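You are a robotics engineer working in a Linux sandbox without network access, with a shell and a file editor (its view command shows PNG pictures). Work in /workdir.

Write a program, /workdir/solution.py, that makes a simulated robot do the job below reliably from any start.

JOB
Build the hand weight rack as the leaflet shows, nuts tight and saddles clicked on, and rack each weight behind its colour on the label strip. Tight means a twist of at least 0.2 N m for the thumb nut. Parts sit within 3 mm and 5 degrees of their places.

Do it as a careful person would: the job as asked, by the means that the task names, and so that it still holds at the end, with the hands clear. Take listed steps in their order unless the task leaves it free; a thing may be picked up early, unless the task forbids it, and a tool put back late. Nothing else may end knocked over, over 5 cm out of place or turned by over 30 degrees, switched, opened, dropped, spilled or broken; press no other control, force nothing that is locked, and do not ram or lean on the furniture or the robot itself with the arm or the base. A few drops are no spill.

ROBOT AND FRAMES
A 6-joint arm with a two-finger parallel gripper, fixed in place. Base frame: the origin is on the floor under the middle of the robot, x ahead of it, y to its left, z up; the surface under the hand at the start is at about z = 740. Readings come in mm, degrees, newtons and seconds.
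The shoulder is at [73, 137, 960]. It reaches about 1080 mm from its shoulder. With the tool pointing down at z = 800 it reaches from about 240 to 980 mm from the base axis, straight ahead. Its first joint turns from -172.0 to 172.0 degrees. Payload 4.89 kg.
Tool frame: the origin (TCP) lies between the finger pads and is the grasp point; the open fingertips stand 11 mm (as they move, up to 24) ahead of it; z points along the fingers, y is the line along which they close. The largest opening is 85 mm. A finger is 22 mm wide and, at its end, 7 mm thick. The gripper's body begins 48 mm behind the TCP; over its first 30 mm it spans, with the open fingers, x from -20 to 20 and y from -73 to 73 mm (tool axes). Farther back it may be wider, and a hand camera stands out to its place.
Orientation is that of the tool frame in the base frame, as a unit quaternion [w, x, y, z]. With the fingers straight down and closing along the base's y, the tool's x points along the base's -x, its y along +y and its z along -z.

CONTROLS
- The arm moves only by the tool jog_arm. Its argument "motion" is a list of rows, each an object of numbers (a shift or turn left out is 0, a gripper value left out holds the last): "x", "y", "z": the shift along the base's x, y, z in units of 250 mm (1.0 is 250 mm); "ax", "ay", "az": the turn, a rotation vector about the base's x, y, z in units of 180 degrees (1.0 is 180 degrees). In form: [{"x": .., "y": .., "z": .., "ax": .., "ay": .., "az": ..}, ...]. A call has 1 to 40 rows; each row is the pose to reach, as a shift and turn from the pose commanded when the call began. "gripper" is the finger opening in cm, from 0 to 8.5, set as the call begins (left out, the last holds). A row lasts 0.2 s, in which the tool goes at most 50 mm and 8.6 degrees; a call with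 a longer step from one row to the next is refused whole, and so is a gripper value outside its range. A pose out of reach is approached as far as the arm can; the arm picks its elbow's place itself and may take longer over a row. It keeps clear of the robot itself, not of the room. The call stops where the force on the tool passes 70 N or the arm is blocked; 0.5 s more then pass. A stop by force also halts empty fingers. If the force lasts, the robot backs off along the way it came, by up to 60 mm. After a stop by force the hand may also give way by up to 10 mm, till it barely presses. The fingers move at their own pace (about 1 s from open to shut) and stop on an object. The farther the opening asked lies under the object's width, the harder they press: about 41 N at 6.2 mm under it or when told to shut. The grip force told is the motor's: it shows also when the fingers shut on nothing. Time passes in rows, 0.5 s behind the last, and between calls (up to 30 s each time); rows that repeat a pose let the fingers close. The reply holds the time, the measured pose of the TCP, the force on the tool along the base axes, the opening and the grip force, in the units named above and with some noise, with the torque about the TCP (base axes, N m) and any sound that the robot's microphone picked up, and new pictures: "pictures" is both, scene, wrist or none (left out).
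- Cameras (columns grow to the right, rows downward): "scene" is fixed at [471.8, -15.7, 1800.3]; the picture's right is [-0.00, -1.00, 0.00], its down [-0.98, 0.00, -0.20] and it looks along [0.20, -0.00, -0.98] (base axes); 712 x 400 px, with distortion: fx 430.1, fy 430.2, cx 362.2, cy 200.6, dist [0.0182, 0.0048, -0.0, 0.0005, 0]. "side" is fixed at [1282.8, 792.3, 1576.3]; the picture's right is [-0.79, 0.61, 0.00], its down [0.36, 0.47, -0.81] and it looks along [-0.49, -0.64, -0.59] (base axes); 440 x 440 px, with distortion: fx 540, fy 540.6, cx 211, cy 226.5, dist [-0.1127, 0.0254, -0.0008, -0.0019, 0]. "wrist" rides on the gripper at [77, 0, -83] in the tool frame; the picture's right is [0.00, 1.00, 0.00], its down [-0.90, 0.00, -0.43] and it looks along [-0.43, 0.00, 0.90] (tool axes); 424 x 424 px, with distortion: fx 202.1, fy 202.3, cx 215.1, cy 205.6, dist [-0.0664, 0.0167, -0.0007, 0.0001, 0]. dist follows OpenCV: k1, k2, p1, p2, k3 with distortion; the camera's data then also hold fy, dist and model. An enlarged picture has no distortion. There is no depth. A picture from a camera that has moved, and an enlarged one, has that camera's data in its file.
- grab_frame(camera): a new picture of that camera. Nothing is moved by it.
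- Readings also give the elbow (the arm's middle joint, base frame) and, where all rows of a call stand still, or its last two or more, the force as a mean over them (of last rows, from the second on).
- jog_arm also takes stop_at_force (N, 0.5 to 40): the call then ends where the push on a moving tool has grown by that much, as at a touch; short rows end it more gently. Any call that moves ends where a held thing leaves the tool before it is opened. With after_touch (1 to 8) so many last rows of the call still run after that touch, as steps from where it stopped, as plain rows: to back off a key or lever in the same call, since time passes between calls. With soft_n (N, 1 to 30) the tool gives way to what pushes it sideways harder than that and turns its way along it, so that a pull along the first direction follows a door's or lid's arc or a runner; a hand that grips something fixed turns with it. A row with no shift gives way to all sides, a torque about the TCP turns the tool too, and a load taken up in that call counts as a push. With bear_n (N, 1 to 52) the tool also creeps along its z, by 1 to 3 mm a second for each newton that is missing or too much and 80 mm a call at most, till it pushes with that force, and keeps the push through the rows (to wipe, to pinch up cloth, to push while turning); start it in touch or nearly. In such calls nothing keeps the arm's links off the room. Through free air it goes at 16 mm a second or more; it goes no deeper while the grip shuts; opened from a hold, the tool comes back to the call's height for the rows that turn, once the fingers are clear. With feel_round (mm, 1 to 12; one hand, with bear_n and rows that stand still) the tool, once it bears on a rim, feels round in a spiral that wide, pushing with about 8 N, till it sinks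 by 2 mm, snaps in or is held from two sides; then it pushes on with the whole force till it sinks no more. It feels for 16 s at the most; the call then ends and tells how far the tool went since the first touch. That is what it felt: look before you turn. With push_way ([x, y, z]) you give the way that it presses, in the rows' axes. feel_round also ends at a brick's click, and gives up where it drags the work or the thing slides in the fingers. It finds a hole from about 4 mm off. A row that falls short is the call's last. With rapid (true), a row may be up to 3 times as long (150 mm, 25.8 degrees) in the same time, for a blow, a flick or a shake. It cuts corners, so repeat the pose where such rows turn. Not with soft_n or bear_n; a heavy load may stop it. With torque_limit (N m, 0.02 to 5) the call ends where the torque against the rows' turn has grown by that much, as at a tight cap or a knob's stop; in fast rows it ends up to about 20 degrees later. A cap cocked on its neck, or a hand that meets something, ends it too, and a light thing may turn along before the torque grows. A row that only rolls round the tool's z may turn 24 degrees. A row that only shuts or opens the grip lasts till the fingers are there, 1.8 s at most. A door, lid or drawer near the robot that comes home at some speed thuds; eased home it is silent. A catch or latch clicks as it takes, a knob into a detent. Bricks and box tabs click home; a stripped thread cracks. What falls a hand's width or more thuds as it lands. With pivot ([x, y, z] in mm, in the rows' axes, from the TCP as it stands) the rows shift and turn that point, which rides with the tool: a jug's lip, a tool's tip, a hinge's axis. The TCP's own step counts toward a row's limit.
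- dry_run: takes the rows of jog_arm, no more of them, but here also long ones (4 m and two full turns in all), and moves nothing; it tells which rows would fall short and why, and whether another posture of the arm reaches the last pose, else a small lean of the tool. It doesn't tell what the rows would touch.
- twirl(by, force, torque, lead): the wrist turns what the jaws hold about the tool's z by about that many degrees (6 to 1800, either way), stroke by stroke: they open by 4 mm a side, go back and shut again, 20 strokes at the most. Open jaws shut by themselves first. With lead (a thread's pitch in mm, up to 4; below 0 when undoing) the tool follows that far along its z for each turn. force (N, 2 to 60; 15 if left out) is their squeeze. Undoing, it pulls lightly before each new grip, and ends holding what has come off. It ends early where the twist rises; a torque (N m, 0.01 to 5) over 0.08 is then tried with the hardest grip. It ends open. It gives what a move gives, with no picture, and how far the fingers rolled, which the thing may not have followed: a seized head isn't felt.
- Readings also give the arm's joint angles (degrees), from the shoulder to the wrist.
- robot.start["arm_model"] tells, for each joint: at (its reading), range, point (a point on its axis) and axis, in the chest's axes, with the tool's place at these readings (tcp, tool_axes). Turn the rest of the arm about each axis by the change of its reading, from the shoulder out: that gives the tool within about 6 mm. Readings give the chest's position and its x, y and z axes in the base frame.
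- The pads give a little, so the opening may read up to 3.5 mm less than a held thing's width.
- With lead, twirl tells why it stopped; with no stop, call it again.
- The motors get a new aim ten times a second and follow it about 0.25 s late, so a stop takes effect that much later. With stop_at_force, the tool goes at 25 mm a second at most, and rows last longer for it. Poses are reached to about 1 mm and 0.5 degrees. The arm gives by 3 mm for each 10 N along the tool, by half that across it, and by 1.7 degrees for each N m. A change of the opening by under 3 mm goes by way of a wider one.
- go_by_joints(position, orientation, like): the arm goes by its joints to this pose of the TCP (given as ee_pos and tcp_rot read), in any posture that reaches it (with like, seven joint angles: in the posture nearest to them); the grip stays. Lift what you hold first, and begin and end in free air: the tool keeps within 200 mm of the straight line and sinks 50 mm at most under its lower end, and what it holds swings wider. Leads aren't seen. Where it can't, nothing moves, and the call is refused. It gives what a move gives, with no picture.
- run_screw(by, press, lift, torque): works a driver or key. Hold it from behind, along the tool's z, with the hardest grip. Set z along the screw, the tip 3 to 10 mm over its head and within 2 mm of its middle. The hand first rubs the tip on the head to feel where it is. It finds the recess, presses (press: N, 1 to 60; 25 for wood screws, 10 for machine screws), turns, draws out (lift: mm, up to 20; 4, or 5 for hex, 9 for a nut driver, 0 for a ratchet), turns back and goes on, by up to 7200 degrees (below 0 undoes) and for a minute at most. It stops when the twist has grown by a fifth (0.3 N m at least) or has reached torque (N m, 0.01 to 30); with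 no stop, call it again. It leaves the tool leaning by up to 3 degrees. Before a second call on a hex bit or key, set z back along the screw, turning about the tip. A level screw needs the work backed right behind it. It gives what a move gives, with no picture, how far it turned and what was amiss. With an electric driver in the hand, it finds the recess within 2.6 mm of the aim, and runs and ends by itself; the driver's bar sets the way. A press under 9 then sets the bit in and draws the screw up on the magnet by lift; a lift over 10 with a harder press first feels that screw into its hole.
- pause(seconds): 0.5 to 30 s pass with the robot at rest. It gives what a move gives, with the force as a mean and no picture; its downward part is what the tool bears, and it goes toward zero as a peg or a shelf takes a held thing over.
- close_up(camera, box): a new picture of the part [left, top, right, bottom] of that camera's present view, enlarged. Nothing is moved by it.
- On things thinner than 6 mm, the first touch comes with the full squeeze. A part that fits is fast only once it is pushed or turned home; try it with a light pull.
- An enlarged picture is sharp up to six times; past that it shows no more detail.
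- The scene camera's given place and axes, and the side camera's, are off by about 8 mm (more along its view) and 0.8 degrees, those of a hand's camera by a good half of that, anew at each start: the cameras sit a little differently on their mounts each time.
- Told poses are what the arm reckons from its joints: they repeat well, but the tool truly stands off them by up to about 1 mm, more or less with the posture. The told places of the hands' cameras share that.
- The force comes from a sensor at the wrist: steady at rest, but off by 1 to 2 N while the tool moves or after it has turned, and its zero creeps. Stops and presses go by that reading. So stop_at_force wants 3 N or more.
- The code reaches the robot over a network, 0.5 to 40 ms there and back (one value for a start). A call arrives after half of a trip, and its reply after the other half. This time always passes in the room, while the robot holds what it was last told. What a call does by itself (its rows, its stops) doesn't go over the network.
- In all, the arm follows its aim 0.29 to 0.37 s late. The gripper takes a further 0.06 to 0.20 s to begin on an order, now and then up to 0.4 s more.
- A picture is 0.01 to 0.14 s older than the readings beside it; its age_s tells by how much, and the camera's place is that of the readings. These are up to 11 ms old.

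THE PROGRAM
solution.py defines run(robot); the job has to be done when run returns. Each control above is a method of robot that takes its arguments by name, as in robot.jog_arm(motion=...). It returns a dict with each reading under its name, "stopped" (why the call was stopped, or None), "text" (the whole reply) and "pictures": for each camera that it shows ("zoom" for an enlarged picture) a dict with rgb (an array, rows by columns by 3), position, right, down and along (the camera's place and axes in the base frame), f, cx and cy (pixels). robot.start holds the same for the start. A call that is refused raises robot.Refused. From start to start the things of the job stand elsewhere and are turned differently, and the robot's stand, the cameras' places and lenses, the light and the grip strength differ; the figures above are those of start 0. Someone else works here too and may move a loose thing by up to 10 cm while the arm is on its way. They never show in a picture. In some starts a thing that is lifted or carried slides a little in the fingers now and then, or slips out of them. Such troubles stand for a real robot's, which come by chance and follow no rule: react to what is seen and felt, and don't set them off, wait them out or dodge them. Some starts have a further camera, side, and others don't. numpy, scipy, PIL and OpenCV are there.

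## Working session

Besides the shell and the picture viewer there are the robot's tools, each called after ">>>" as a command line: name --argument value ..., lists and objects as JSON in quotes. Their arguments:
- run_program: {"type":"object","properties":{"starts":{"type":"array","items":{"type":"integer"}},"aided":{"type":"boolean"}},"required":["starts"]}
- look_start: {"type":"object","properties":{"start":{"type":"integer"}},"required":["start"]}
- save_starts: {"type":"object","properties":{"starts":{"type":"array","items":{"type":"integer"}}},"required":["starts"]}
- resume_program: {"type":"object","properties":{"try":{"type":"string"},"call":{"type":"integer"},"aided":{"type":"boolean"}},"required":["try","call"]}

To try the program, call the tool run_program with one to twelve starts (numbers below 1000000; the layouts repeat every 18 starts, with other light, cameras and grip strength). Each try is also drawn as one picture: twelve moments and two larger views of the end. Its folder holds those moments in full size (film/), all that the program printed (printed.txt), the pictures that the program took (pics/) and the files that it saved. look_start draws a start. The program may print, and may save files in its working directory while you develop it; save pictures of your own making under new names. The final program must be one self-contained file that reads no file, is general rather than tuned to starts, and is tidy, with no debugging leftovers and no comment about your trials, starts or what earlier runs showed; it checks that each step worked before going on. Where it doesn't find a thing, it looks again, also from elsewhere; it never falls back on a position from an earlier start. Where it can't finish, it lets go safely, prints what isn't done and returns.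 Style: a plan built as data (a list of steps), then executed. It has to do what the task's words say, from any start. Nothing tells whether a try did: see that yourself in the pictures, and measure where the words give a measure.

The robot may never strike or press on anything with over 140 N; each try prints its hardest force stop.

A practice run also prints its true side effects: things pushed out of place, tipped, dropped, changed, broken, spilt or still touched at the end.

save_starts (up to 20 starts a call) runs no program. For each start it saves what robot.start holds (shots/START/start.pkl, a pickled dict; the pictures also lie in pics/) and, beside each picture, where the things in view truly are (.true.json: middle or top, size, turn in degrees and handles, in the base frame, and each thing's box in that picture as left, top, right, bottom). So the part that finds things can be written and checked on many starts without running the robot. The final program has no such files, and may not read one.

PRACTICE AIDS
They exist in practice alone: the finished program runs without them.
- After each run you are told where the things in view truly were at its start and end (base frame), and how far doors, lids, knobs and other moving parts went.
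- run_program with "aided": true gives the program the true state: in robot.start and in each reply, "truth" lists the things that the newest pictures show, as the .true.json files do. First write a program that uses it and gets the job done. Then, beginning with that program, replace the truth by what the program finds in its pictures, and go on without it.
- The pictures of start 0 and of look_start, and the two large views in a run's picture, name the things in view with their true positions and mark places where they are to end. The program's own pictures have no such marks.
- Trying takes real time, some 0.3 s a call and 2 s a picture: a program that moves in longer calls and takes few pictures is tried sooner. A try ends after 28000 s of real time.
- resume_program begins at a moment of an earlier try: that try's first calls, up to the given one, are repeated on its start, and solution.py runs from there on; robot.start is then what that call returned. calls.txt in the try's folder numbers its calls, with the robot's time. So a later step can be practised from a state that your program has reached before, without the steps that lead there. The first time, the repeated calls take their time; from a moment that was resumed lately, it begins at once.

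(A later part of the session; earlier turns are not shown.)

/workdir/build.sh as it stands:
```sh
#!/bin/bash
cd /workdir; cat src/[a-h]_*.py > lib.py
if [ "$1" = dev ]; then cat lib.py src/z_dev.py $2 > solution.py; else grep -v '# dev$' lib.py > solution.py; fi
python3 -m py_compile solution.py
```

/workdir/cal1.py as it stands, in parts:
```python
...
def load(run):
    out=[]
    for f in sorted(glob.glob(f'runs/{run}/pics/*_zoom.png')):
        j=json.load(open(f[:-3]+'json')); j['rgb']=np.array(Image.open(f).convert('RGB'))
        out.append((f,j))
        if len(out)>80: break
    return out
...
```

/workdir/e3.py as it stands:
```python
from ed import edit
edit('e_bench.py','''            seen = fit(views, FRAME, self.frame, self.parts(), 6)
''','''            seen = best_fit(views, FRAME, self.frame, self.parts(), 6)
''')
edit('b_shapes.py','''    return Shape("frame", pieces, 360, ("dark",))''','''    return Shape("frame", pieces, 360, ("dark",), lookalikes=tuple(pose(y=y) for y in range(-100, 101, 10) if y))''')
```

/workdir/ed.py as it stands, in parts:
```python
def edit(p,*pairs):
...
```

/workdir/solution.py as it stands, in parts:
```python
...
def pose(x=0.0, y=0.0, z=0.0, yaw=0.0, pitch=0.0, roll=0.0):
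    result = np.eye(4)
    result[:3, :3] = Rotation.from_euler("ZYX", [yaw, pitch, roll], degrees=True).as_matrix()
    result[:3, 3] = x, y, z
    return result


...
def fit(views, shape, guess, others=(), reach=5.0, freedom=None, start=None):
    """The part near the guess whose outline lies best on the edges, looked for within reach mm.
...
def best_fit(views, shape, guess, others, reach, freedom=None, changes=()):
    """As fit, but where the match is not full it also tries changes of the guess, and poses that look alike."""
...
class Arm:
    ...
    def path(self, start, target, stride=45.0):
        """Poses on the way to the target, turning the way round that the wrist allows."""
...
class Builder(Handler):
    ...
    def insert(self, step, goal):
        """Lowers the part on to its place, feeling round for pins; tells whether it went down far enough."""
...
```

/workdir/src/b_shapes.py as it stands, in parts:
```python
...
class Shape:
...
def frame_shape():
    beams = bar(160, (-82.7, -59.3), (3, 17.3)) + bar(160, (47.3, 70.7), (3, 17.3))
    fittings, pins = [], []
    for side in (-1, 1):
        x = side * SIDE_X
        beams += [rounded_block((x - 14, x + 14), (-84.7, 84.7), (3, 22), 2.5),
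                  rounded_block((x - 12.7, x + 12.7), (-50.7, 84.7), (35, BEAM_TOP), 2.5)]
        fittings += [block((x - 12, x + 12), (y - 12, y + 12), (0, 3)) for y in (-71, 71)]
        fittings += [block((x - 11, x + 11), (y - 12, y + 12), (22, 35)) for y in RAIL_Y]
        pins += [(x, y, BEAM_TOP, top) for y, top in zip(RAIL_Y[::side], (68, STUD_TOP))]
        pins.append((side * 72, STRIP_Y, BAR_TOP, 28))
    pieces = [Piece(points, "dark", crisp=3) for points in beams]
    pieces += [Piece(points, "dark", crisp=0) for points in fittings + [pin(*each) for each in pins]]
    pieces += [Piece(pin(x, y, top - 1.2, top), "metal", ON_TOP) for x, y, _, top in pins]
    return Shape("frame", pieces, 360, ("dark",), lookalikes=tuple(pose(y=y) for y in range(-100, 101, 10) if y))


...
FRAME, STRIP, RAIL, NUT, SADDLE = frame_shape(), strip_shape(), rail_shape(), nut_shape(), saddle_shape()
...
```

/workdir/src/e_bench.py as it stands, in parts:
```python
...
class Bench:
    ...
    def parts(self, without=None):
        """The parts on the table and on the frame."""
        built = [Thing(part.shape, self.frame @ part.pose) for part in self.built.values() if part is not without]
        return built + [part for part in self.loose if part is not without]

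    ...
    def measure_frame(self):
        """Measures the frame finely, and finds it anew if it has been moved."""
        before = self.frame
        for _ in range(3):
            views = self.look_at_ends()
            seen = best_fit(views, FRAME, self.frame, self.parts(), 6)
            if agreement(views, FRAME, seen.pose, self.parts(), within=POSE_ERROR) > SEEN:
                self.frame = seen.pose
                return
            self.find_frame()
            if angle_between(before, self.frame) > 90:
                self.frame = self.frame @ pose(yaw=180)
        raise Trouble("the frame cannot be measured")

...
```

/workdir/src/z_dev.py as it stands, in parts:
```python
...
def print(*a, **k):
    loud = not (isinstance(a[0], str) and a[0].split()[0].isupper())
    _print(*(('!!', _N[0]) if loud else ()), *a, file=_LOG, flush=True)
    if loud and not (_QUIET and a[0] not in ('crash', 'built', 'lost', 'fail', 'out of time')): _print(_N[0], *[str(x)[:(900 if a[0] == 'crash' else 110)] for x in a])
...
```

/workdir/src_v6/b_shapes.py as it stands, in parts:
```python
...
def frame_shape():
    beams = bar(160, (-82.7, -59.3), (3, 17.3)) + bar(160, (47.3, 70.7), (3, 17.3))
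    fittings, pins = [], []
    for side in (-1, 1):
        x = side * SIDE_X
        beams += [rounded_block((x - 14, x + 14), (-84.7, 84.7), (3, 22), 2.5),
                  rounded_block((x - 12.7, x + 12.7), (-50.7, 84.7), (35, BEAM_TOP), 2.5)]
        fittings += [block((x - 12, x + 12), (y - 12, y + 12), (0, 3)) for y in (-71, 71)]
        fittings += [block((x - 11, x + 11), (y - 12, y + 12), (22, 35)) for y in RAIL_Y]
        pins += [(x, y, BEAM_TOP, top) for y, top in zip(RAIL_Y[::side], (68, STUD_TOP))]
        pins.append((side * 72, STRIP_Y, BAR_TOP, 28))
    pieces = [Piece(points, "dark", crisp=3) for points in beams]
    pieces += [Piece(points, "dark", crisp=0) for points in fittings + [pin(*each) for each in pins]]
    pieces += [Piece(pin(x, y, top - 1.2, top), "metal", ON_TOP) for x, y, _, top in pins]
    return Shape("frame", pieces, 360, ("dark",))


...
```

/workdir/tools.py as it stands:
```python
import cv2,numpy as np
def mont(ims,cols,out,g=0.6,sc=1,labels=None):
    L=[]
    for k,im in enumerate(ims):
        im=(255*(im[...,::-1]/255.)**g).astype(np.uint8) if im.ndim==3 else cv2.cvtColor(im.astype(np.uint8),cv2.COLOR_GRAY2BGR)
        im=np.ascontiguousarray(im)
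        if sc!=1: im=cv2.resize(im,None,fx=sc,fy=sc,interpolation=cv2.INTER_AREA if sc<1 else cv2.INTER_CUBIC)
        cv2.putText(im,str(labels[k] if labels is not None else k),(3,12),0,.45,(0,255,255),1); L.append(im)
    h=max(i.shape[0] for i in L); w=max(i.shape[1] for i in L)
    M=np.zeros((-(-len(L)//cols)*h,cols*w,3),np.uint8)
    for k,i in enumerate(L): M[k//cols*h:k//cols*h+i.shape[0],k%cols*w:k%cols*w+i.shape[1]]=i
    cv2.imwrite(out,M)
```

```bash
cd /workdir && kill -- -$(cat /tmp/bash_jobs.1000/3d6954d37db2/pid); cat > e4.py <<'EOF'
from ed import edit
edit('e_bench.py','''            seen = best_fit(views, FRAME, self.frame, self.parts(), 6)
''','''            seen = fit(views, FRAME, self.frame, self.parts(), 6)
''')
edit('b_shapes.py','''    return Shape("frame", pieces, 360, ("dark",), lookalikes=tuple(pose(y=y) for y in range(-100, 101, 10) if y))''','''    return Shape("frame", pieces, 360, ("dark",))''')
EOF
python3 e4.py; ./build.sh; diff sol_024.py solution.py; sed -n 249,300p runs/024_start246/calls.txt | tr '\n' ';'; python3 - <<'EOF'
import glob,json
for f in sorted(glob.glob('runs/024_start246/pics/*_zoom.json')):
    n=int(f.split('/')[-1].split('_')[0])
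    if 265<n<345:
        j=json.load(open(f)); print(n,j['position'],round(j['f']))
EOF
```

```text
582,584c582,584
< def agreement(views, shape, where, others=(), colour=None):
<     """The share of the outline that the pictures confirm."""
<     samples = np.concatenate([confirmed(view, shape, where, others, colour) for view in views])
---
> def agreement(views, shape, where, others=(), colour=None, within=0.4):
>     """The share of the outline that the pictures confirm to within so many mm."""
>     samples = np.concatenate([confirmed(view, shape, where, others, colour, within) for view in views])
841a842
> POSE_ERROR = 1.0                # how far the hand may stand off its told pose
1137c1138
<                 matches = [agreement([view], FRAME, frame) for view in close]
---
>                 matches = [agreement([view], FRAME, frame, within=POSE_ERROR) for view in close]
1165,1166c1166,1168
<             seen = fit(self.look_at_ends(), FRAME, self.frame, self.parts(), 6)
<             if seen.match > SEEN - 0.1:
---
>             views = self.look_at_ends()
>             seen = fit(views, FRAME, self.frame, self.parts(), 6)
>             if agreement(views, FRAME, seen.pose, self.parts(), within=POSE_ERROR) > SEEN:
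249 592.8 s twirl;250 594.1 s jog_arm;251 596.0 s jog_arm;252 596.0 s close_up;253 597.2 s jog_arm;254 598.8 s jog_arm;255 598.8 s close_up;256 601.3 s jog_arm;257 601.3 s close_up;258 606.5 s jog_arm;259 607.8 s jog_arm;260 607.9 s close_up;261 609.4 s jog_arm;262 610.5 s jog_arm;263 612.8 s jog_arm;264 614.0 s jog_arm;265 616.1 s jog_arm;266 618.0 s jog_arm;267 619.6 s jog_arm;268 621.9 s jog_arm;269 621.9 s close_up;270 624.5 s jog_arm;271 624.6 s close_up;272 628.4 s jog_arm;273 628.4 s close_up;274 629.6 s close_up;275 632.0 s jog_arm;276 633.3 s jog_arm;277 634.6 s jog_arm;278 634.7 s close_up;279 636.2 s jog_arm;280 637.3 s jog_arm;281 639.6 s jog_arm;282 640.8 s jog_arm;283 641.9 s jog_arm;284 643.0 s jog_arm;285 645.5 s jog_arm;286 646.6 s jog_arm;287 647.8 s jog_arm;288 648.9 s jog_arm;289 650.2 s jog_arm;290 650.2 s close_up;291 652.2 s jog_arm;292 654.0 s jog_arm;293 659.7 s jog_arm;294 659.7 s close_up;295 659.8 s close_up;296 659.9 s close_up;297 661.1 s jog_arm;298 662.2 s jog_arm;299 663.4 s jog_arm;300 665.8 s jog_arm;268 [688.6, -98.9, 850.2] 925
272 [520.1, -506.2, 955.6] 190
273 [520.2, -506.3, 955.7] 914
287 [615.9, -387.2, 984.6] 1202
290 [521.4, -397.7, 1013.8] 452
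292 [746.4, -136.3, 1012.8] 449
295 [235.1, -328.8, 945.2] 1012
304 [521.1, -397.8, 1013.2] 449
306 [746.4, -136.3, 1013.4] 449
309 [172.5, -324.6, 1163.9] 266
310 [172.7, -324.6, 1163.9] 1194
314 [259.3, -345.0, 944.9] 1012
326 [258.8, -345.5, 850.7] 569
330 [722.9, -110.3, 943.4] 190
331 [722.8, -110.3, 943.4] 525
332 [722.8, -110.3, 943.4] 568
340 [723.3, -109.3, 980.4] 905
343 [268.9, -210.0, 944.8] 1012
```

```bash
cd /workdir && cat > pv.py <<'EOF'
import sys,numpy as np,cv2
from PIL import Image
from tools import mont
ns=[int(a) for a in sys.argv[2].split(',')]
mont([(255*(np.array(Image.open(f'runs/{sys.argv[1]}/pics/{n:03d}_zoom.png').convert('RGB'))/255)**0.7).astype(np.uint8) for n in ns],int(sys.argv[3]) if len(sys.argv)>3 else 4,'v/a.png',1,1,ns)
EOF
python3 pv.py 024_start246 295,309,310,314
```

```text
(no output)
```

View /workdir/v/a.png

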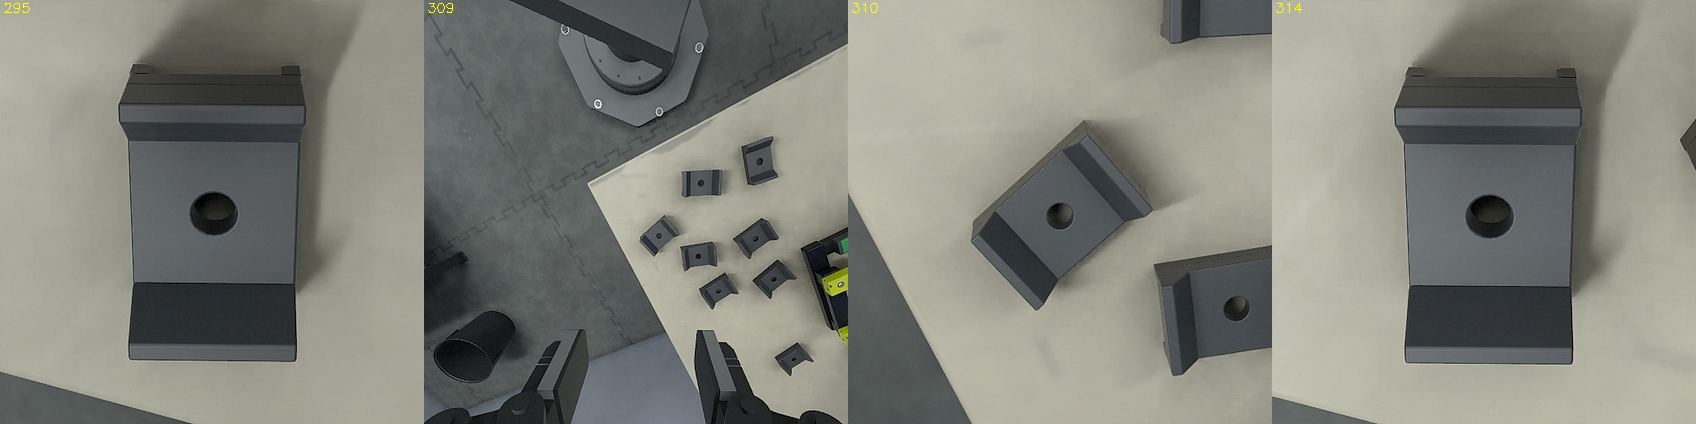

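>>> run_program --starts '[252,254,255,256,257,258,259,260,261,262,263,264]'

```text
start 252: the program ran to its end; ended at 1202 s after 707 calls; force stops 0; side effects: none; picture: runs/025_start252/film.png
truly, at the start (base frame, mm): hand weight rack frame middle [734.0, -176.0, 780.0], turned -135.0 degrees; rack rail middle [647.0, -77.0, 751.0], turned -132.0 degrees; rack rail middle [605.0, -21.0, 751.0], turned -135.0 degrees; label strip middle [586.0, 37.0, 747.0], turned -131.0 degrees; vinyl hand weight middle [939.0, 38.0, 761.0], turned -64.0 degrees; vinyl hand weight middle [820.0, 250.0, 761.0], turned -28.0 degrees; vinyl hand weight middle [1037.0, -19.0, 764.0], turned -29.0 degrees; vinyl hand weight middle [886.0, 177.0, 764.0], turned -48.0 degrees; thumb nut middle [751.0, 171.0, 749.0], turned -132.0 degrees; rack saddle middle [421.0, -172.0, 754.0], turned -162.0 degrees; rack saddle middle [457.0, -268.0, 754.0], turned 163.0 degrees; rack saddle middle [530.0, -319.0, 754.0], turned 55.0 degrees; rack saddle middle [577.0, -376.0, 754.0], turned -153.0 degrees; thumb nut middle [839.0, 79.0, 749.0], turned -150.0 degrees; rack saddle middle [336.0, -213.0, 754.0], turned -121.0 degrees; rack saddle middle [386.0, -302.0, 754.0], turned -135.0 degrees
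truly, at the end (base frame, mm): hand weight rack frame middle [733.0, -176.0, 780.0], turned -135.0 degrees; rack rail middle [782.0, -224.0, 801.0], turned -135.0 degrees; rack rail middle [708.0, -150.0, 801.0], turned -135.0 degrees; label strip middle [684.0, -125.0, 765.0], turned -135.0 degrees; vinyl hand weight middle [822.0, -112.0, 835.0], turned -135.0 degrees; vinyl hand weight middle [771.0, -163.0, 835.0], turned -135.0 degrees; vinyl hand weight middle [669.0, -265.0, 838.0], turned -135.0 degrees; vinyl hand weight middle [720.0, -213.0, 838.0], turned -135.0 degrees; thumb nut middle [659.0, -346.0, 815.0], turned -160.0 degrees; rack saddle middle [785.0, -74.0, 813.0], turned -135.0 degrees; rack saddle middle [734.0, -125.0, 813.0], turned -135.0 degrees; rack saddle middle [756.0, -249.0, 813.0], turned 45.0 degrees; rack saddle middle [632.0, -226.0, 813.0], turned -135.0 degrees; thumb nut middle [831.0, -30.0, 815.0], turned -160.0 degrees; rack saddle middle [858.0, -148.0, 813.0], turned -135.0 degrees; rack saddle middle [807.0, -199.0, 813.0], turned -135.0 degrees
The rack is built and the weights are racked.

start 254: the program ran to its end; ended at 1326 s after 772 calls; force stops 0; side effects: none; picture: runs/025_start254/film.png
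truly, at the start (base frame, mm): hand weight rack frame middle [800.0, -203.0, 780.0], turned -138.0 degrees; rack rail middle [670.0, -127.0, 751.0], turned -135.0 degrees; rack rail middle [617.0, -81.0, 751.0], turned -131.0 degrees; label strip middle [577.0, -29.0, 747.0], turned -133.0 degrees; vinyl hand weight middle [981.0, 70.0, 761.0], turned -35.0 degrees; vinyl hand weight middle [853.0, 246.0, 761.0], turned -45.0 degrees; vinyl hand weight middle [1062.0, 8.0, 764.0], turned -52.0 degrees; vinyl hand weight middle [946.0, 185.0, 764.0], turned -46.0 degrees; thumb nut middle [760.0, 86.0, 749.0], turned 31.0 degrees; rack saddle middle [449.0, -245.0, 754.0], turned -130.0 degrees; rack saddle middle [492.0, -287.0, 754.0], turned -139.0 degrees; rack saddle middle [545.0, -341.0, 754.0], turned -127.0 degrees; rack saddle middle [653.0, -447.0, 754.0], turned -146.0 degrees; thumb nut middle [826.0, 62.0, 749.0], turned -124.0 degrees; rack saddle middle [356.0, -295.0, 754.0], turned -119.0 degrees; rack saddle middle [404.0, -212.0, 754.0], turned -125.0 degrees
truly, at the end (base frame, mm): hand weight rack frame middle [799.0, -203.0, 780.0], turned -138.0 degrees; rack rail middle [775.0, -177.0, 801.0], turned -138.0 degrees; rack rail middle [846.0, -255.0, 801.0], turned -138.0 degrees; label strip middle [752.0, -150.0, 765.0], turned -138.0 degrees; vinyl hand weight middle [838.0, -192.0, 835.0], turned -138.0 degrees; vinyl hand weight middle [891.0, -143.0, 835.0], turned -137.0 degrees; vinyl hand weight middle [732.0, -289.0, 838.0], turned -137.0 degrees; vinyl hand weight middle [785.0, -241.0, 838.0], turned -137.0 degrees; thumb nut middle [903.0, -61.0, 815.0], turned 51.0 degrees; rack saddle middle [855.0, -104.0, 813.0],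 turned -138.0 degrees; rack saddle middle [802.0, -153.0, 813.0], turned -138.0 degrees; rack saddle middle [819.0, -279.0, 813.0], turned -138.0 degrees; rack saddle middle [695.0, -250.0, 813.0], turned -138.0 degrees; thumb nut middle [719.0, -370.0, 815.0], turned -96.0 degrees; rack saddle middle [926.0, -182.0, 813.0], turned -137.0 degrees; rack saddle middle [872.0, -230.0, 813.0], turned -138.0 degrees
saddle 1 on the back rail: the saddle was not grasped as meant
The rack is built and the weights are racked.

start 255: the program ran to its end; ended at 1209 s after 717 calls; force stops 0; side effects: none; picture: runs/025_start255/film.png
truly, at the start (base frame, mm): hand weight rack frame middle [693.0, -148.0, 780.0], turned 42.0 degrees; rack rail middle [602.0, -28.0, 751.0], turned -137.0 degrees; rack rail middle [568.0, 16.0, 751.0], turned -133.0 degrees; label strip middle [514.0, 39.0, 747.0], turned -131.0 degrees; vinyl hand weight middle [915.0, 183.0, 761.0], turned -38.0 degrees; vinyl hand weight middle [746.0, 270.0, 761.0], turned -42.0 degrees; vinyl hand weight middle [1016.0, 73.0, 764.0], turned -11.0 degrees; vinyl hand weight middle [846.0, 243.0, 764.0], turned -42.0 degrees; thumb nut middle [767.0, 168.0, 749.0], turned -122.0 degrees; rack saddle middle [370.0, -165.0, 754.0], turned -152.0 degrees; rack saddle middle [446.0, -212.0, 754.0], turned -137.0 degrees; rack saddle middle [464.0, -279.0, 754.0], turned -130.0 degrees; rack saddle middle [575.0, -370.0, 754.0], turned -146.0 degrees; thumb nut middle [806.0, 62.0, 749.0], turned -119.0 degrees; rack saddle middle [293.0, -224.0, 754.0], turned 161.0 degrees; rack saddle middle [360.0, -292.0, 754.0], turned -157.0 degrees
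truly, at the end (base frame, mm): hand weight rack frame middle [693.0, -148.0, 780.0], turned 42.0 degrees; rack rail middle [717.0, -173.0, 801.0], turned -138.0 degrees; rack rail middle [648.0, -96.0, 801.0], turned -138.0 degrees; label strip middle [740.0, -201.0, 765.0], turned 42.0 degrees; vinyl hand weight middle [655.0, -159.0, 835.0], turned -138.0 degrees; vinyl hand weight middle [602.0, -207.0, 835.0], turned -138.0 degrees; vinyl hand weight middle [763.0, -63.0, 838.0], turned -138.0 degrees; vinyl hand weight middle [709.0, -112.0, 838.0], turned -138.0 degrees; thumb nut middle [588.0, -288.0, 815.0], turned -132.0 degrees; rack saddle middle [728.0, -24.0, 813.0], turned -138.0 degrees; rack saddle middle [743.0, -149.0, 813.0], turned -138.0 degrees; rack saddle middle [690.0, -197.0, 813.0], turned -138.0 degrees; rack saddle middle [567.0, -168.0, 813.0], turned -138.0 degrees; thumb nut middle [775.0, 19.0, 815.0], turned -128.0 degrees; rack saddle middle [797.0, -101.0, 813.0], turned -138.0 degrees; rack saddle middle [675.0, -72.0, 813.0], turned -138.0 degrees
The rack is built and the weights are racked.

start 256: the program ran to its end; ended at 1218 s after 697 calls; force stops 0; side effects: none; picture: runs/025_start256/film.png
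truly, at the start (base frame, mm): hand weight rack frame middle [608.0, -234.0, 780.0], turned -138.0 degrees; rack rail middle [510.0, -131.0, 751.0], turned -132.0 degrees; rack rail middle [448.0, -108.0, 751.0], turned -135.0 degrees; label strip middle [394.0, -92.0, 747.0], turned -136.0 degrees; vinyl hand weight middle [873.0, 10.0, 761.0], turned -43.0 degrees; vinyl hand weight middle [655.0, 178.0, 761.0], turned -39.0 degrees; vinyl hand weight middle [913.0, -79.0, 764.0], turned -42.0 degrees; vinyl hand weight middle [762.0, 146.0, 764.0], turned -41.0 degrees; thumb nut middle [664.0, 60.0, 749.0], turned -150.0 degrees; rack saddle middle [232.0, -236.0, 754.0], turned -116.0 degrees; rack saddle middle [327.0, -309.0, 754.0], turned -126.0 degrees; rack saddle middle [381.0, -379.0, 754.0], turned -93.0 degrees; rack saddle middle [489.0, -454.0, 754.0], turned -103.0 degrees; thumb nut middle [788.0, -59.0, 749.0], turned -133.0 degrees; rack saddle middle [180.0, -356.0, 754.0], turned -127.0 degrees; rack saddle middle [236.0, -428.0, 754.0], turned -153.0 degrees
truly, at the end (base frame, mm): hand weight rack frame middle [608.0, -234.0, 780.0], turned -138.0 degrees; rack rail middle [654.0, -285.0, 801.0], turned -138.0 degrees; rack rail middle [584.0, -208.0, 801.0], turned -138.0 degrees; label strip middle [559.0, -182.0, 765.0], turned -138.0 degrees; vinyl hand weight middle [646.0, -222.0, 835.0], turned -137.0 degrees; vinyl hand weight middle [699.0, -174.0, 835.0], turned -138.0 degrees; vinyl hand weight middle [539.0, -319.0, 838.0], turned -138.0 degrees; vinyl hand weight middle [593.0, -271.0, 838.0], turned -138.0 degrees; thumb nut middle [711.0, -92.0, 815.0], turned -163.0 degrees; rack saddle middle [734.0, -213.0, 813.0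], turned -138.0 degrees; rack saddle middle [610.0, -184.0, 813.0], turned -138.0 degrees; rack saddle middle [557.0, -232.0, 813.0], turned -138.0 degrees; rack saddle middle [504.0, -281.0, 813.0], turned -138.0 degrees; thumb nut middle [527.0, -401.0, 815.0], turned -169.0 degrees; rack saddle middle [664.0, -136.0, 813.0], turned -138.0 degrees; rack saddle middle [681.0, -261.0, 813.0], turned -138.0 degrees
The rack is built and the weights are racked.

start 257: the program ran to its end; ended at 1189 s after 663 calls; force stops 0; side effects: none; picture: runs/025_start257/film.png
truly, at the start (base frame, mm): hand weight rack frame middle [639.0, -279.0, 780.0], turned -138.0 degrees; rack rail middle [540.0, -192.0, 751.0], turned -137.0 degrees; rack rail middle [476.0, -144.0, 751.0], turned -132.0 degrees; label strip middle [447.0, -93.0, 747.0], turned -132.0 degrees; vinyl hand weight middle [898.0, 35.0, 761.0], turned -17.0 degrees; vinyl hand weight middle [726.0, 147.0, 761.0], turned -48.0 degrees; vinyl hand weight middle [974.0, -78.0, 764.0], turned -9.0 degrees; vinyl hand weight middle [810.0, 109.0, 764.0], turned -37.0 degrees; thumb nut middle [693.0, 35.0, 749.0], turned -164.0 degrees; rack saddle middle [287.0, -298.0, 754.0], turned -134.0 degrees; rack saddle middle [360.0, -346.0, 754.0], turned -148.0 degrees; rack saddle middle [399.0, -407.0, 754.0], turned -154.0 degrees; rack saddle middle [492.0, -485.0, 754.0], turned -127.0 degrees; thumb nut middle [780.0, -23.0, 749.0], turned -157.0 degrees; rack saddle middle [191.0, -356.0, 754.0], turned -97.0 degrees; rack saddle middle [282.0, -399.0, 754.0], turned -126.0 degrees
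truly, at the end (base frame, mm): hand weight rack frame middle [639.0, -279.0, 780.0], turned -138.0 degrees; rack rail middle [686.0, -331.0, 801.0], turned -138.0 degrees; rack rail middle [616.0, -253.0, 801.0], turned -138.0 degrees; label strip middle [591.0, -226.0, 765.0], turned -138.0 degrees; vinyl hand weight middle [678.0, -267.0, 835.0], turned 42.0 degrees; vinyl hand weight middle [731.0, -219.0, 835.0], turned -138.0 degrees; vinyl hand weight middle [571.0, -364.0, 838.0], turned 42.0 degrees; vinyl hand weight middle [625.0, -315.0, 838.0], turned -138.0 degrees; thumb nut middle [558.0, -446.0, 815.0], turned -168.0 degrees; rack saddle middle [766.0, -258.0, 813.0], turned -138.0 degrees; rack saddle middle [713.0, -306.0, 813.0], turned -138.0 degrees; rack saddle middle [659.0, -355.0, 813.0], turned -138.0 degrees; rack saddle middle [536.0, -325.0, 813.0], turned -138.0 degrees; thumb nut middle [743.0, -137.0, 815.0], turned -166.0 degrees; rack saddle middle [696.0, -180.0, 813.0], turned -138.0 degrees; rack saddle middle [643.0, -228.0, 813.0], turned -138.0 degrees
The rack is built and the weights are racked.

start 258: the program ran to its end; ended at 1223 s after 693 calls; force stops 0; side effects: none; picture: runs/025_start258/film.png
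truly, at the start (base frame, mm): hand weight rack frame middle [562.0, -305.0, 780.0], turned -139.0 degrees; rack rail middle [445.0, -212.0, 751.0], turned -141.0 degrees; rack rail middle [431.0, -128.0, 751.0], turned -134.0 degrees; label strip middle [380.0, -88.0, 747.0], turned -136.0 degrees; vinyl hand weight middle [764.0, -29.0, 761.0], turned -41.0 degrees; vinyl hand weight middle [677.0, 188.0, 761.0], turned -35.0 degrees; vinyl hand weight middle [871.0, -64.0, 764.0], turned -59.0 degrees; vinyl hand weight middle [728.0, 120.0, 764.0], turned -48.0 degrees; thumb nut middle [653.0, 27.0, 749.0], turned -164.0 degrees; rack saddle middle [223.0, -231.0, 754.0], turned -134.0 degrees; rack saddle middle [266.0, -353.0, 754.0], turned 142.0 degrees; rack saddle middle [327.0, -424.0, 754.0], turned -135.0 degrees; rack saddle middle [413.0, -499.0, 754.0], turned -132.0 degrees; thumb nut middle [697.0, -6.0, 749.0], turned -133.0 degrees; rack saddle middle [179.0, -352.0, 754.0], turned -53.0 degrees; rack saddle middle [223.0, -432.0, 754.0], turned -127.0 degrees
truly, at the end (base frame, mm): hand weight rack frame middle [562.0, -305.0, 780.0], turned -139.0 degrees; rack rail middle [539.0, -279.0, 801.0], turned -139.0 degrees; rack rail middle [607.0, -357.0, 801.0], turned -139.0 degrees; label strip middle [516.0, -252.0, 765.0], turned -139.0 degrees; vinyl hand weight middle [599.0, -295.0, 835.0], turned -139.0 degrees; vinyl hand weight middle [654.0, -247.0, 835.0], turned -138.0 degrees; vinyl hand weight middle [545.0, -342.0, 838.0], turned -139.0 degrees; vinyl hand weight middle [492.0, -390.0, 838.0], turned -138.0 degrees; thumb nut middle [669.0, -166.0, 815.0], turned -169.0 degrees; rack saddle middle [620.0, -208.0, 813.0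], turned -139.0 degrees; rack saddle middle [634.0, -333.0, 813.0], turned -139.0 degrees; rack saddle middle [512.0, -303.0, 813.0], turned -139.0 degrees; rack saddle middle [526.0, -428.0, 813.0], turned -139.0 degrees; thumb nut middle [478.0, -470.0, 815.0], turned -170.0 degrees; rack saddle middle [688.0, -286.0, 813.0], turned 41.0 degrees; rack saddle middle [566.0, -256.0, 813.0], turned -139.0 degrees
The rack is built and the weights are racked.

start 259: the program ran to its end; ended at 1341 s after 780 calls; force stops 0; side effects: none; picture: runs/025_start259/film.png
truly, at the start (base frame, mm): hand weight rack frame middle [782.0, -268.0, 780.0], turned -134.0 degrees; rack rail middle [701.0, -149.0, 751.0], turned 43.0 degrees; rack rail middle [614.0, -147.0, 751.0], turned -134.0 degrees; label strip middle [581.0, -101.0, 747.0], turned -133.0 degrees; vinyl hand weight middle [987.0, 32.0, 761.0], turned -43.0 degrees; vinyl hand weight middle [895.0, 179.0, 761.0], turned -53.0 degrees; vinyl hand weight middle [1083.0, -18.0, 764.0], turned -25.0 degrees; vinyl hand weight middle [918.0, 83.0, 764.0], turned -42.0 degrees; thumb nut middle [741.0, 52.0, 749.0], turned -154.0 degrees; rack saddle middle [436.0, -235.0, 754.0], turned -142.0 degrees; rack saddle middle [507.0, -340.0, 754.0], turned -151.0 degrees; rack saddle middle [588.0, -417.0, 754.0], turned -125.0 degrees; rack saddle middle [630.0, -469.0, 754.0], turned -124.0 degrees; thumb nut middle [908.0, -61.0, 749.0], turned -160.0 degrees; rack saddle middle [387.0, -384.0, 754.0], turned -129.0 degrees; rack saddle middle [424.0, -448.0, 754.0], turned -118.0 degrees
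truly, at the end (base frame, mm): hand weight rack frame middle [782.0, -268.0, 780.0], turned -134.0 degrees; rack rail middle [757.0, -245.0, 801.0], turned 46.0 degrees; rack rail middle [833.0, -316.0, 801.0], turned -134.0 degrees; label strip middle [731.0, -219.0, 765.0], turned -134.0 degrees; vinyl hand weight middle [820.0, -254.0, 835.0], turned -134.0 degrees; vinyl hand weight middle [869.0, -202.0, 835.0], turned -134.0 degrees; vinyl hand weight middle [720.0, -358.0, 838.0], turned 46.0 degrees; vinyl hand weight middle [770.0, -306.0, 838.0], turned -133.0 degrees; thumb nut middle [876.0, -120.0, 815.0], turned -162.0 degrees; rack saddle middle [683.0, -323.0, 813.0], turned -134.0 degrees; rack saddle middle [732.0, -271.0, 813.0], turned -134.0 degrees; rack saddle middle [808.0, -342.0, 813.0], turned -134.0 degrees; rack saddle middle [758.0, -394.0, 813.0], turned -134.0 degrees; thumb nut middle [713.0, -440.0, 815.0], turned -163.0 degrees; rack saddle middle [907.0, -238.0, 813.0], turned -133.0 degrees; rack saddle middle [858.0, -290.0, 813.0], turned -134.0 degrees
saddle 3 on the back rail: the saddle was not grasped as meant
The rack is built and the weights are racked.

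start 260: the program ran to its end; ended at 1298 s after 729 calls; force stops 0; side effects: none; picture: runs/025_start260/film.png
truly, at the start (base frame, mm): hand weight rack frame middle [750.0, -333.0, 780.0], turned -132.0 degrees; rack rail middle [635.0, -239.0, 751.0], turned -135.0 degrees; rack rail middle [613.0, -195.0, 751.0], turned -135.0 degrees; label strip middle [535.0, -131.0, 747.0], turned -135.0 degrees; vinyl hand weight middle [947.0, -120.0, 761.0], turned -39.0 degrees; vinyl hand weight middle [746.0, 55.0, 761.0], turned -45.0 degrees; vinyl hand weight middle [1067.0, -171.0, 764.0], turned -32.0 degrees; vinyl hand weight middle [874.0, 40.0, 764.0], turned -50.0 degrees; thumb nut middle [761.0, -15.0, 749.0], turned -142.0 degrees; rack saddle middle [425.0, -291.0, 754.0], turned -87.0 degrees; rack saddle middle [465.0, -409.0, 754.0], turned -139.0 degrees; rack saddle middle [531.0, -469.0, 754.0], turned 62.0 degrees; rack saddle middle [621.0, -565.0, 754.0], turned -145.0 degrees; thumb nut middle [883.0, -93.0, 749.0], turned -154.0 degrees; rack saddle middle [363.0, -391.0, 754.0], turned -61.0 degrees; rack saddle middle [398.0, -472.0, 754.0], turned -173.0 degrees
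truly, at the end (base frame, mm): hand weight rack frame middle [749.0, -332.0, 780.0], turned -132.0 degrees; rack rail middle [799.0, -378.0, 801.0], turned -132.0 degrees; rack rail middle [723.0, -309.0, 801.0], turned -132.0 degrees; label strip middle [696.0, -285.0, 765.0], turned -132.0 degrees; vinyl hand weight middle [786.0, -317.0, 835.0], turned -132.0 degrees; vinyl hand weight middle [834.0, -264.0, 835.0], turned -132.0 degrees; vinyl hand weight middle [689.0, -424.0, 838.0], turned -132.0 degrees; vinyl hand weight middle [737.0, -370.0, 838.0], turned -132.0 degrees; thumb nut middle [838.0, -181.0, 815.0], turned -87.0 degrees; rack saddle middle [872.0, -298.0, 813.0], turned -133.0 degrees; rack saddle middle [823.0, -352.0, 813.0], turned -132.0 degrees; rack saddle middle [699.0, -335.0, 813.0], turned 48.0 degrees; rack saddle middle [726.0, -458.0, 813.0], turned -132.0 degrees; thumb nut middle [684.0, -506.0, 815.0], turned 127.0 degrees; rack saddle middle [796.0, -229.0, 813.0], turned 48.0 degrees; rack saddle middle [748.0, -282.0, 813.0], turned -133.0 degrees
saddle 2 on the back rail: the saddle was not grasped as meant
The rack is built and the weights are racked.

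start 261: the program ran to its end; ended at 1134 s after 654 calls; force stops 0; side effects: none; picture: runs/025_start261/film.png
truly, at the start (base frame, mm): hand weight rack frame middle [724.0, -202.0, 780.0], turned -141.0 degrees; rack rail middle [616.0, -119.0, 751.0], turned -135.0 degrees; rack rail middle [588.0, -65.0, 751.0], turned -134.0 degrees; label strip middle [548.0, -23.0, 747.0], turned -131.0 degrees; vinyl hand weight middle [913.0, 48.0, 761.0], turned -48.0 degrees; vinyl hand weight middle [798.0, 241.0, 761.0], turned -50.0 degrees; vinyl hand weight middle [1022.0, -55.0, 764.0], turned -60.0 degrees; vinyl hand weight middle [872.0, 179.0, 764.0], turned -43.0 degrees; thumb nut middle [702.0, 154.0, 749.0], turned -101.0 degrees; rack saddle middle [397.0, -173.0, 754.0], turned -47.0 degrees; rack saddle middle [427.0, -275.0, 754.0], turned -160.0 degrees; rack saddle middle [493.0, -330.0, 754.0], turned -127.0 degrees; rack saddle middle [600.0, -446.0, 754.0], turned -119.0 degrees; thumb nut middle [760.0, 97.0, 749.0], turned -119.0 degrees; rack saddle middle [319.0, -295.0, 754.0], turned -107.0 degrees; rack saddle middle [336.0, -402.0, 754.0], turned -115.0 degrees
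truly, at the end (base frame, mm): hand weight rack frame middle [724.0, -202.0, 780.0], turned -141.0 degrees; rack rail middle [768.0, -256.0, 801.0], turned -141.0 degrees; rack rail middle [703.0, -175.0, 801.0], turned -141.0 degrees; label strip middle [679.0, -148.0, 765.0], turned -141.0 degrees; vinyl hand weight middle [763.0, -192.0, 835.0], turned -141.0 degrees; vinyl hand weight middle [820.0, -147.0, 835.0], turned -140.0 degrees; vinyl hand weight middle [653.0, -284.0, 838.0], turned -140.0 degrees; vinyl hand weight middle [708.0, -239.0, 838.0], turned -141.0 degrees; thumb nut middle [835.0, -66.0, 815.0], turned -94.0 degrees; rack saddle middle [786.0, -107.0, 813.0], turned 40.0 degrees; rack saddle middle [731.0, -152.0, 813.0], turned -141.0 degrees; rack saddle middle [740.0, -279.0, 813.0], turned -141.0 degrees; rack saddle middle [685.0, -324.0, 813.0], turned -141.0 degrees; thumb nut middle [635.0, -365.0, 815.0], turned -98.0 degrees; rack saddle middle [852.0, -188.0, 813.0], turned -140.0 degrees; rack saddle middle [796.0, -233.0, 813.0], turned -141.0 degrees
The rack is built and the weights are racked.

start 262: the program ran to its end; ended at 1253 s after 700 calls; force stops 0; side effects: none; picture: runs/025_start262/film.png
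truly, at the start (base frame, mm): hand weight rack frame middle [724.0, -142.0, 780.0], turned -140.0 degrees; rack rail middle [615.0, -58.0, 751.0], turned -137.0 degrees; rack rail middle [572.0, 7.0, 751.0], turned -134.0 degrees; label strip middle [492.0, 11.0, 747.0], turned -130.0 degrees; vinyl hand weight middle [965.0, 146.0, 761.0], turned -62.0 degrees; vinyl hand weight middle [797.0, 288.0, 761.0], turned -31.0 degrees; vinyl hand weight middle [1031.0, 41.0, 764.0], turned -44.0 degrees; vinyl hand weight middle [891.0, 259.0, 764.0], turned -49.0 degrees; thumb nut middle [772.0, 145.0, 749.0], turned -148.0 degrees; rack saddle middle [333.0, -161.0, 754.0], turned -147.0 degrees; rack saddle middle [406.0, -215.0, 754.0], turned -141.0 degrees; rack saddle middle [466.0, -280.0, 754.0], turned -141.0 degrees; rack saddle middle [560.0, -342.0, 754.0], turned -44.0 degrees; thumb nut middle [826.0, 111.0, 749.0], turned -121.0 degrees; rack saddle middle [256.0, -240.0, 754.0], turned 40.0 degrees; rack saddle middle [356.0, -292.0, 754.0], turned -167.0 degrees
truly, at the end (base frame, mm): hand weight rack frame middle [724.0, -142.0, 780.0], turned -140.0 degrees; rack rail middle [768.0, -195.0, 801.0], turned -140.0 degrees; rack rail middle [702.0, -116.0, 801.0], turned -140.0 degrees; label strip middle [678.0, -88.0, 765.0], turned -140.0 degrees; vinyl hand weight middle [763.0, -132.0, 835.0], turned -140.0 degrees; vinyl hand weight middle [818.0, -86.0, 835.0], turned -140.0 degrees; vinyl hand weight middle [653.0, -225.0, 838.0], turned -140.0 degrees; vinyl hand weight middle [709.0, -179.0, 838.0], turned -140.0 degrees; thumb nut middle [833.0, -4.0, 815.0], turned -171.0 degrees; rack saddle middle [784.0, -46.0, 813.0], turned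 -140.0 degrees; rack saddle middle [796.0, -171.0, 813.0], turned -140.0 degrees; rack saddle middle [674.0, -139.0, 813.0], turned -140.0 degrees; rack saddle middle [686.0, -264.0, 813.0], turned 40.0 degrees; thumb nut middle [638.0, -306.0, 815.0], turned -96.0 degrees; rack saddle middle [851.0, -125.0, 813.0], turned 40.0 degrees; rack saddle middle [729.0, -92.0, 813.0], turned -140.0 degrees
The rack is built and the weights are racked.

start 263: the program ran to its end; ended at 1220 s after 677 calls; force stops 0; side effects: none; picture: runs/025_start263/film.png
truly, at the start (base frame, mm): hand weight rack frame middle [635.0, -186.0, 780.0], turned -133.0 degrees; rack rail middle [515.0, -108.0, 751.0], turned -134.0 degrees; rack rail middle [497.0, -52.0, 751.0], turned -135.0 degrees; label strip middle [439.0, -18.0, 747.0], turned -138.0 degrees; vinyl hand weight middle [868.0, -32.0, 761.0], turned -52.0 degrees; vinyl hand weight middle [669.0, 196.0, 761.0], turned -40.0 degrees; vinyl hand weight middle [953.0, -96.0, 764.0], turned -38.0 degrees; vinyl hand weight middle [792.0, 162.0, 764.0], turned -36.0 degrees; thumb nut middle [573.0, 119.0, 749.0], turned -149.0 degrees; rack saddle middle [285.0, -202.0, 754.0], turned -145.0 degrees; rack saddle middle [349.0, -273.0, 754.0], turned -139.0 degrees; rack saddle middle [419.0, -332.0, 754.0], turned -157.0 degrees; rack saddle middle [472.0, -396.0, 754.0], turned -133.0 degrees; thumb nut middle [694.0, 63.0, 749.0], turned -133.0 degrees; rack saddle middle [254.0, -282.0, 754.0], turned -120.0 degrees; rack saddle middle [267.0, -365.0, 754.0], turned -141.0 degrees
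truly, at the end (base frame, mm): hand weight rack frame middle [635.0, -186.0, 780.0], turned -133.0 degrees; rack rail middle [686.0, -233.0, 801.0], turned -133.0 degrees; rack rail middle [610.0, -162.0, 801.0], turned -133.0 degrees; label strip middle [583.0, -138.0, 765.0], turned -133.0 degrees; vinyl hand weight middle [722.0, -119.0, 835.0], turned -133.0 degrees; vinyl hand weight middle [673.0, -171.0, 835.0], turned -133.0 degrees; vinyl hand weight middle [575.0, -276.0, 838.0], turned -133.0 degrees; vinyl hand weight middle [624.0, -224.0, 838.0], turned -133.0 degrees; thumb nut middle [727.0, -36.0, 815.0], turned -158.0 degrees; rack saddle middle [759.0, -154.0, 813.0], turned -133.0 degrees; rack saddle middle [710.0, -207.0, 813.0], turned -133.0 degrees; rack saddle middle [586.0, -188.0, 813.0], turned -133.0 degrees; rack saddle middle [612.0, -312.0, 813.0], turned -133.0 degrees; thumb nut middle [569.0, -359.0, 815.0], turned -167.0 degrees; rack saddle middle [684.0, -83.0, 813.0], turned -133.0 degrees; rack saddle middle [635.0, -135.0, 813.0], turned -133.0 degrees
The rack is built and the weights are racked.

start 264: the program ran to its end; ended at 1197 s after 679 calls; force stops 0; side effects: none; picture: runs/025_start264/film.png
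truly, at the start (base frame, mm): hand weight rack frame middle [629.0, -272.0, 780.0], turned -131.0 degrees; rack rail middle [554.0, -164.0, 751.0], turned -135.0 degrees; rack rail middle [509.0, -130.0, 751.0], turned -137.0 degrees; label strip middle [538.0, 0.0, 747.0], turned -133.0 degrees; vinyl hand weight middle [855.0, 38.0, 761.0], turned -38.0 degrees; vinyl hand weight middle [721.0, 137.0, 761.0], turned -44.0 degrees; vinyl hand weight middle [862.0, -72.0, 764.0], turned -39.0 degrees; vinyl hand weight middle [779.0, 76.0, 764.0], turned -49.0 degrees; thumb nut middle [692.0, 21.0, 749.0], turned -135.0 degrees; rack saddle middle [316.0, -270.0, 754.0], turned 128.0 degrees; rack saddle middle [363.0, -367.0, 754.0], turned -121.0 degrees; rack saddle middle [426.0, -417.0, 754.0], turned -114.0 degrees; rack saddle middle [548.0, -550.0, 754.0], turned -116.0 degrees; thumb nut middle [747.0, -50.0, 749.0], turned -141.0 degrees; rack saddle middle [198.0, -396.0, 754.0], turned -118.0 degrees; rack saddle middle [252.0, -322.0, 754.0], turned -158.0 degrees
truly, at the end (base frame, mm): hand weight rack frame middle [628.0, -272.0, 780.0], turned -131.0 degrees; rack rail middle [681.0, -317.0, 801.0], turned -131.0 degrees; rack rail middle [601.0, -249.0, 801.0], turned -131.0 degrees; label strip middle [574.0, -226.0, 765.0], turned -131.0 degrees; vinyl hand weight middle [665.0, -256.0, 835.0], turned -131.0 degrees; vinyl hand weight middle [712.0, -202.0, 835.0], turned -131.0 degrees; vinyl hand weight middle [571.0, -365.0, 838.0], turned -131.0 degrees; vinyl hand weight middle [618.0, -311.0, 838.0], turned -131.0 degrees; thumb nut middle [714.0, -119.0, 815.0], turned -157.0 degrees; rack saddle middle [751.0, -235.0, 813.0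], turned -131.0 degrees; rack saddle middle [624.0, -222.0, 813.0], turned -131.0 degrees; rack saddle middle [577.0, -277.0, 813.0], turned -130.0 degrees; rack saddle middle [610.0, -399.0, 813.0], turned -130.0 degrees; thumb nut middle [569.0, -447.0, 815.0], turned -160.0 degrees; rack saddle middle [671.0, -167.0, 813.0], turned -131.0 degrees; rack saddle middle [704.0, -290.0, 813.0], turned -131.0 degrees
The rack is built and the weights are racked.
```

```bash
cd /workdir && cp solution.py sol_025.py && cat > chk.py <<'EOF'
import numpy as np
# frame, rail, rail, strip, pink, pink, green, green, nut, 4 saddles, nut, 2 saddles: x y z turn
T={
252:"733 -176 780 -135;782 -224 801 -135;708 -150 801 -135;684 -125 765 -135;822 -112 835 -135;771 -163 835 -135;669 -265 838 -135;720 -213 838 -135;659 -346 815 0;785 -74 813 -135;734 -125 813 -135;756 -249 813 45;632 -226 813 -135;831 -30 815 0;858 -148 813 -135;807 -199 813 -135",
254:"799 -203 780 -138;775 -177 801 -138;846 -255 801 -138;752 -150 765 -138;838 -192 835 -138;891 -143 835 -137;732 -289 838 -137;785 -241 838 -137;903 -61 815 0;855 -104 813 -138;802 -153 813 -138;819 -279 813 -138;695 -250 813 -138;719 -370 815 0;926 -182 813 -137;872 -230 813 -138",
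255:"693 -148 780 42;717 -173 801 -138;648 -96 801 -138;740 -201 765 42;655 -159 835 -138;602 -207 835 -138;763 -63 838 -138;709 -112 838 -138;588 -288 815 0;728 -24 813 -138;743 -149 813 -138;690 -197 813 -138;567 -168 813 -138;775 19 815 0;797 -101 813 -138;675 -72 813 -138",
256:"608 -234 780 -138;654 -285 801 -138;584 -208 801 -138;559 -182 765 -138;646 -222 835 -137;699 -174 835 -138;539 -319 838 -138;593 -271 838 -138;711 -92 815 0;734 -213 813 -138;610 -184 813 -138;557 -232 813 -138;504 -281 813 -138;527 -401 815 0;664 -136 813 -138;681 -261 813 -138",
257:"639 -279 780 -138;686 -331 801 -138;616 -253 801 -138;591 -226 765 -138;678 -267 835 42;731 -219 835 -138;571 -364 838 42;625 -315 838 -138;558 -446 815 0;766 -258 813 -138;713 -306 813 -138;659 -355 813 -138;536 -325 813 -138;743 -137 815 0;696 -180 813 -138;643 -228 813 -138",
258:"562 -305 780 -139;539 -279 801 -139;607 -357 801 -139;516 -252 765 -139;599 -295 835 -139;654 -247 835 -138;545 -342 838 -139;492 -390 838 -138;669 -166 815 0;620 -208 813 -139;634 -333 813 -139;512 -303 813 -139;526 -428 813 -139;478 -470 815 0;688 -286 813 41;566 -256 813 -139",
259:"782 -268 780 -134;757 -245 801 46;833 -316 801 -134;731 -219 765 -134;820 -254 835 -134;869 -202 835 -134;720 -358 838 46;770 -306 838 -133;876 -120 815 0;683 -323 813 -134;732 -271 813 -134;808 -342 813 -134;758 -394 813 -134;713 -440 815 0;907 -238 813 -133;858 -290 813 -134",
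260:"749 -332 780 -132;799 -378 801 -132;723 -309 801 -132;696 -285 765 -132;786 -317 835 -132;834 -264 835 -132;689 -424 838 -132;737 -370 838 -132;838 -181 815 0;872 -298 813 -133;823 -352 813 -132;699 -335 813 48;726 -458 813 -132;684 -506 815 0;796 -229 813 48;748 -282 813 -133",
261:"724 -202 780 -141;768 -256 801 -141;703 -175 801 -141;679 -148 765 -141;763 -192 835 -141;820 -147 835 -140;653 -284 838 -140;708 -239 838 -141;835 -66 815 0;786 -107 813 40;731 -152 813 -141;740 -279 813 -141;685 -324 813 -141;635 -365 815 0;852 -188 813 -140;796 -233 813 -141",
262:"724 -142 780 -140;768 -195 801 -140;702 -116 801 -140;678 -88 765 -140;763 -132 835 -140;818 -86 835 -140;653 -225 838 -140;709 -179 838 -140;833 -4 815 0;784 -46 813 -140;796 -171 813 -140;674 -139 813 -140;686 -264 813 40;638 -306 815 0;851 -125 813 40;729 -92 813 -140",
263:"635 -186 780 -133;686 -233 801 -133;610 -162 801 -133;583 -138 765 -133;722 -119 835 -133;673 -171 835 -133;575 -276 838 -133;624 -224 838 -133;727 -36 815 0;759 -154 813 -133;710 -207 813 -133;586 -188 813 -133;612 -312 813 -133;569 -359 815 0;684 -83 813 -133;635 -135 813 -133",
264:"628 -272 780 -131;681 -317 801 -131;601 -249 801 -131;574 -226 765 -131;665 -256 835 -131;712 -202 835 -131;571 -365 838 -131;618 -311 838 -131;714 -119 815 0;751 -235 813 -131;624 -222 813 -131;577 -277 813 -130;610 -399 813 -130;569 -447 815 0;671 -167 813 -131;704 -290 813 -131"}
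K='f r r s p p g g n d d d d n d d'.split()
P=dict(r=[(0,-35),(0,69)],s=[(0,-71)],p=[(-108,17),(-36,17)],g=[(36,17),(108,17)],n=[(-172,-35),(172,69)],d=[(x,y) for x in(-108,-36,36,108) for y in(-35,69)])
for s,t in T.items():
    a=np.array([r.split() for r in t.split(';')],float); c,n=np.cos(np.radians(a[0,3])),np.sin(np.radians(a[0,3]))
    loc=(a[:,:2]-a[0,:2])@np.array([[c,-n],[n,c]]); w={}; ang=0
    for k,l,r in list(zip(K,loc,a))[1:]:
        w[k]=max(w.get(k,0),np.linalg.norm(np.array(P[k])-l,axis=1).min())
        if k!='n': per=360 if k=='s' else 180; ang=max(ang,abs((r[3]-a[0,3]+per/2)%per-per/2))
    print(s,{k:round(float(v),1) for k,v in w.items()},'deg',ang)
EOF
python3 chk.py; ls runs/025_start254/film; python3 - <<'EOF'
from PIL import Image
import numpy as np,sys
sys.path.insert(0,'/workdir')
from tools import mont
import glob,json
ims=[];ns=[252]+list(range(254,265))
for s in ns:
    fs=sorted(glob.glob(f'/workdir/runs/025_start{s}/pics/*_zoom.json'),key=lambda f:int(f.split('/')[-1].split('_')[0]))
    f=[f for f in fs if json.load(open(f))['f']<330][-1]
    ims.append((255*(np.array(Image.open(f[:-4]+'png').convert('RGB'))/255)**0.75).astype(np.uint8))
mont(ims,4,'/workdir/v/a.png',1,1,ns)
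EOF
```

```text
252 {'r': 1.3, 's': 1.4, 'p': 0.7, 'g': 0.7, 'n': 1.2, 'd': 1.6} deg 0
254 {'r': 1.1, 's': 0.6, 'p': 1.0, 'g': 2.2, 'n': 1.8, 'd': 1.1} deg 1.0
255 {'r': 1.4, 's': 0.6, 'p': 0.9, 'g': 1.1, 'n': 1.3, 'd': 1.6} deg 0
256 {'r': 0.6, 's': 1.7, 'p': 0.7, 'g': 0.5, 'n': 1.7, 'd': 1.3} deg 1.0
257 {'r': 1.1, 's': 0.5, 'p': 1.0, 'g': 1.6, 'n': 1.0, 'd': 1.1} deg 0
258 {'r': 0.4, 's': 0.8, 'p': 1.5, 'g': 1.4, 'n': 0.5, 'd': 1.1} deg 1.0
259 {'r': 1.4, 's': 0.3, 'p': 0.8, 'g': 0.9, 'n': 0.9, 'd': 2.0} deg 1.0
260 {'r': 1.3, 's': 0.6, 'p': 0.9, 'g': 0.6, 'n': 1.2, 'd': 2.1} deg 1.0
261 {'r': 1.0, 's': 1.2, 'p': 1.4, 'g': 2.4, 'n': 1.7, 'd': 1.6} deg 1.0
262 {'r': 1.0, 's': 0.5, 'p': 0.5, 'g': 1.9, 'n': 1.5, 'd': 0.7} deg 0
263 {'r': 0.6, 's': 0.4, 'p': 1.0, 'g': 1.4, 'n': 0.9, 'd': 1.3} deg 0
264 {'r': 1.0, 's': 0.7, 'p': 0.6, 'g': 1.1, 'n': 1.8, 'd': 1.5} deg 1.0
00_0s.png
01_28s.png
02_80s.png
03_105s.png
04_133s.png
05_191s.png
06_237s.png
07_537s.png
08_711s.png
09_876s.png
10_1202s.png
11_1326s.png
```

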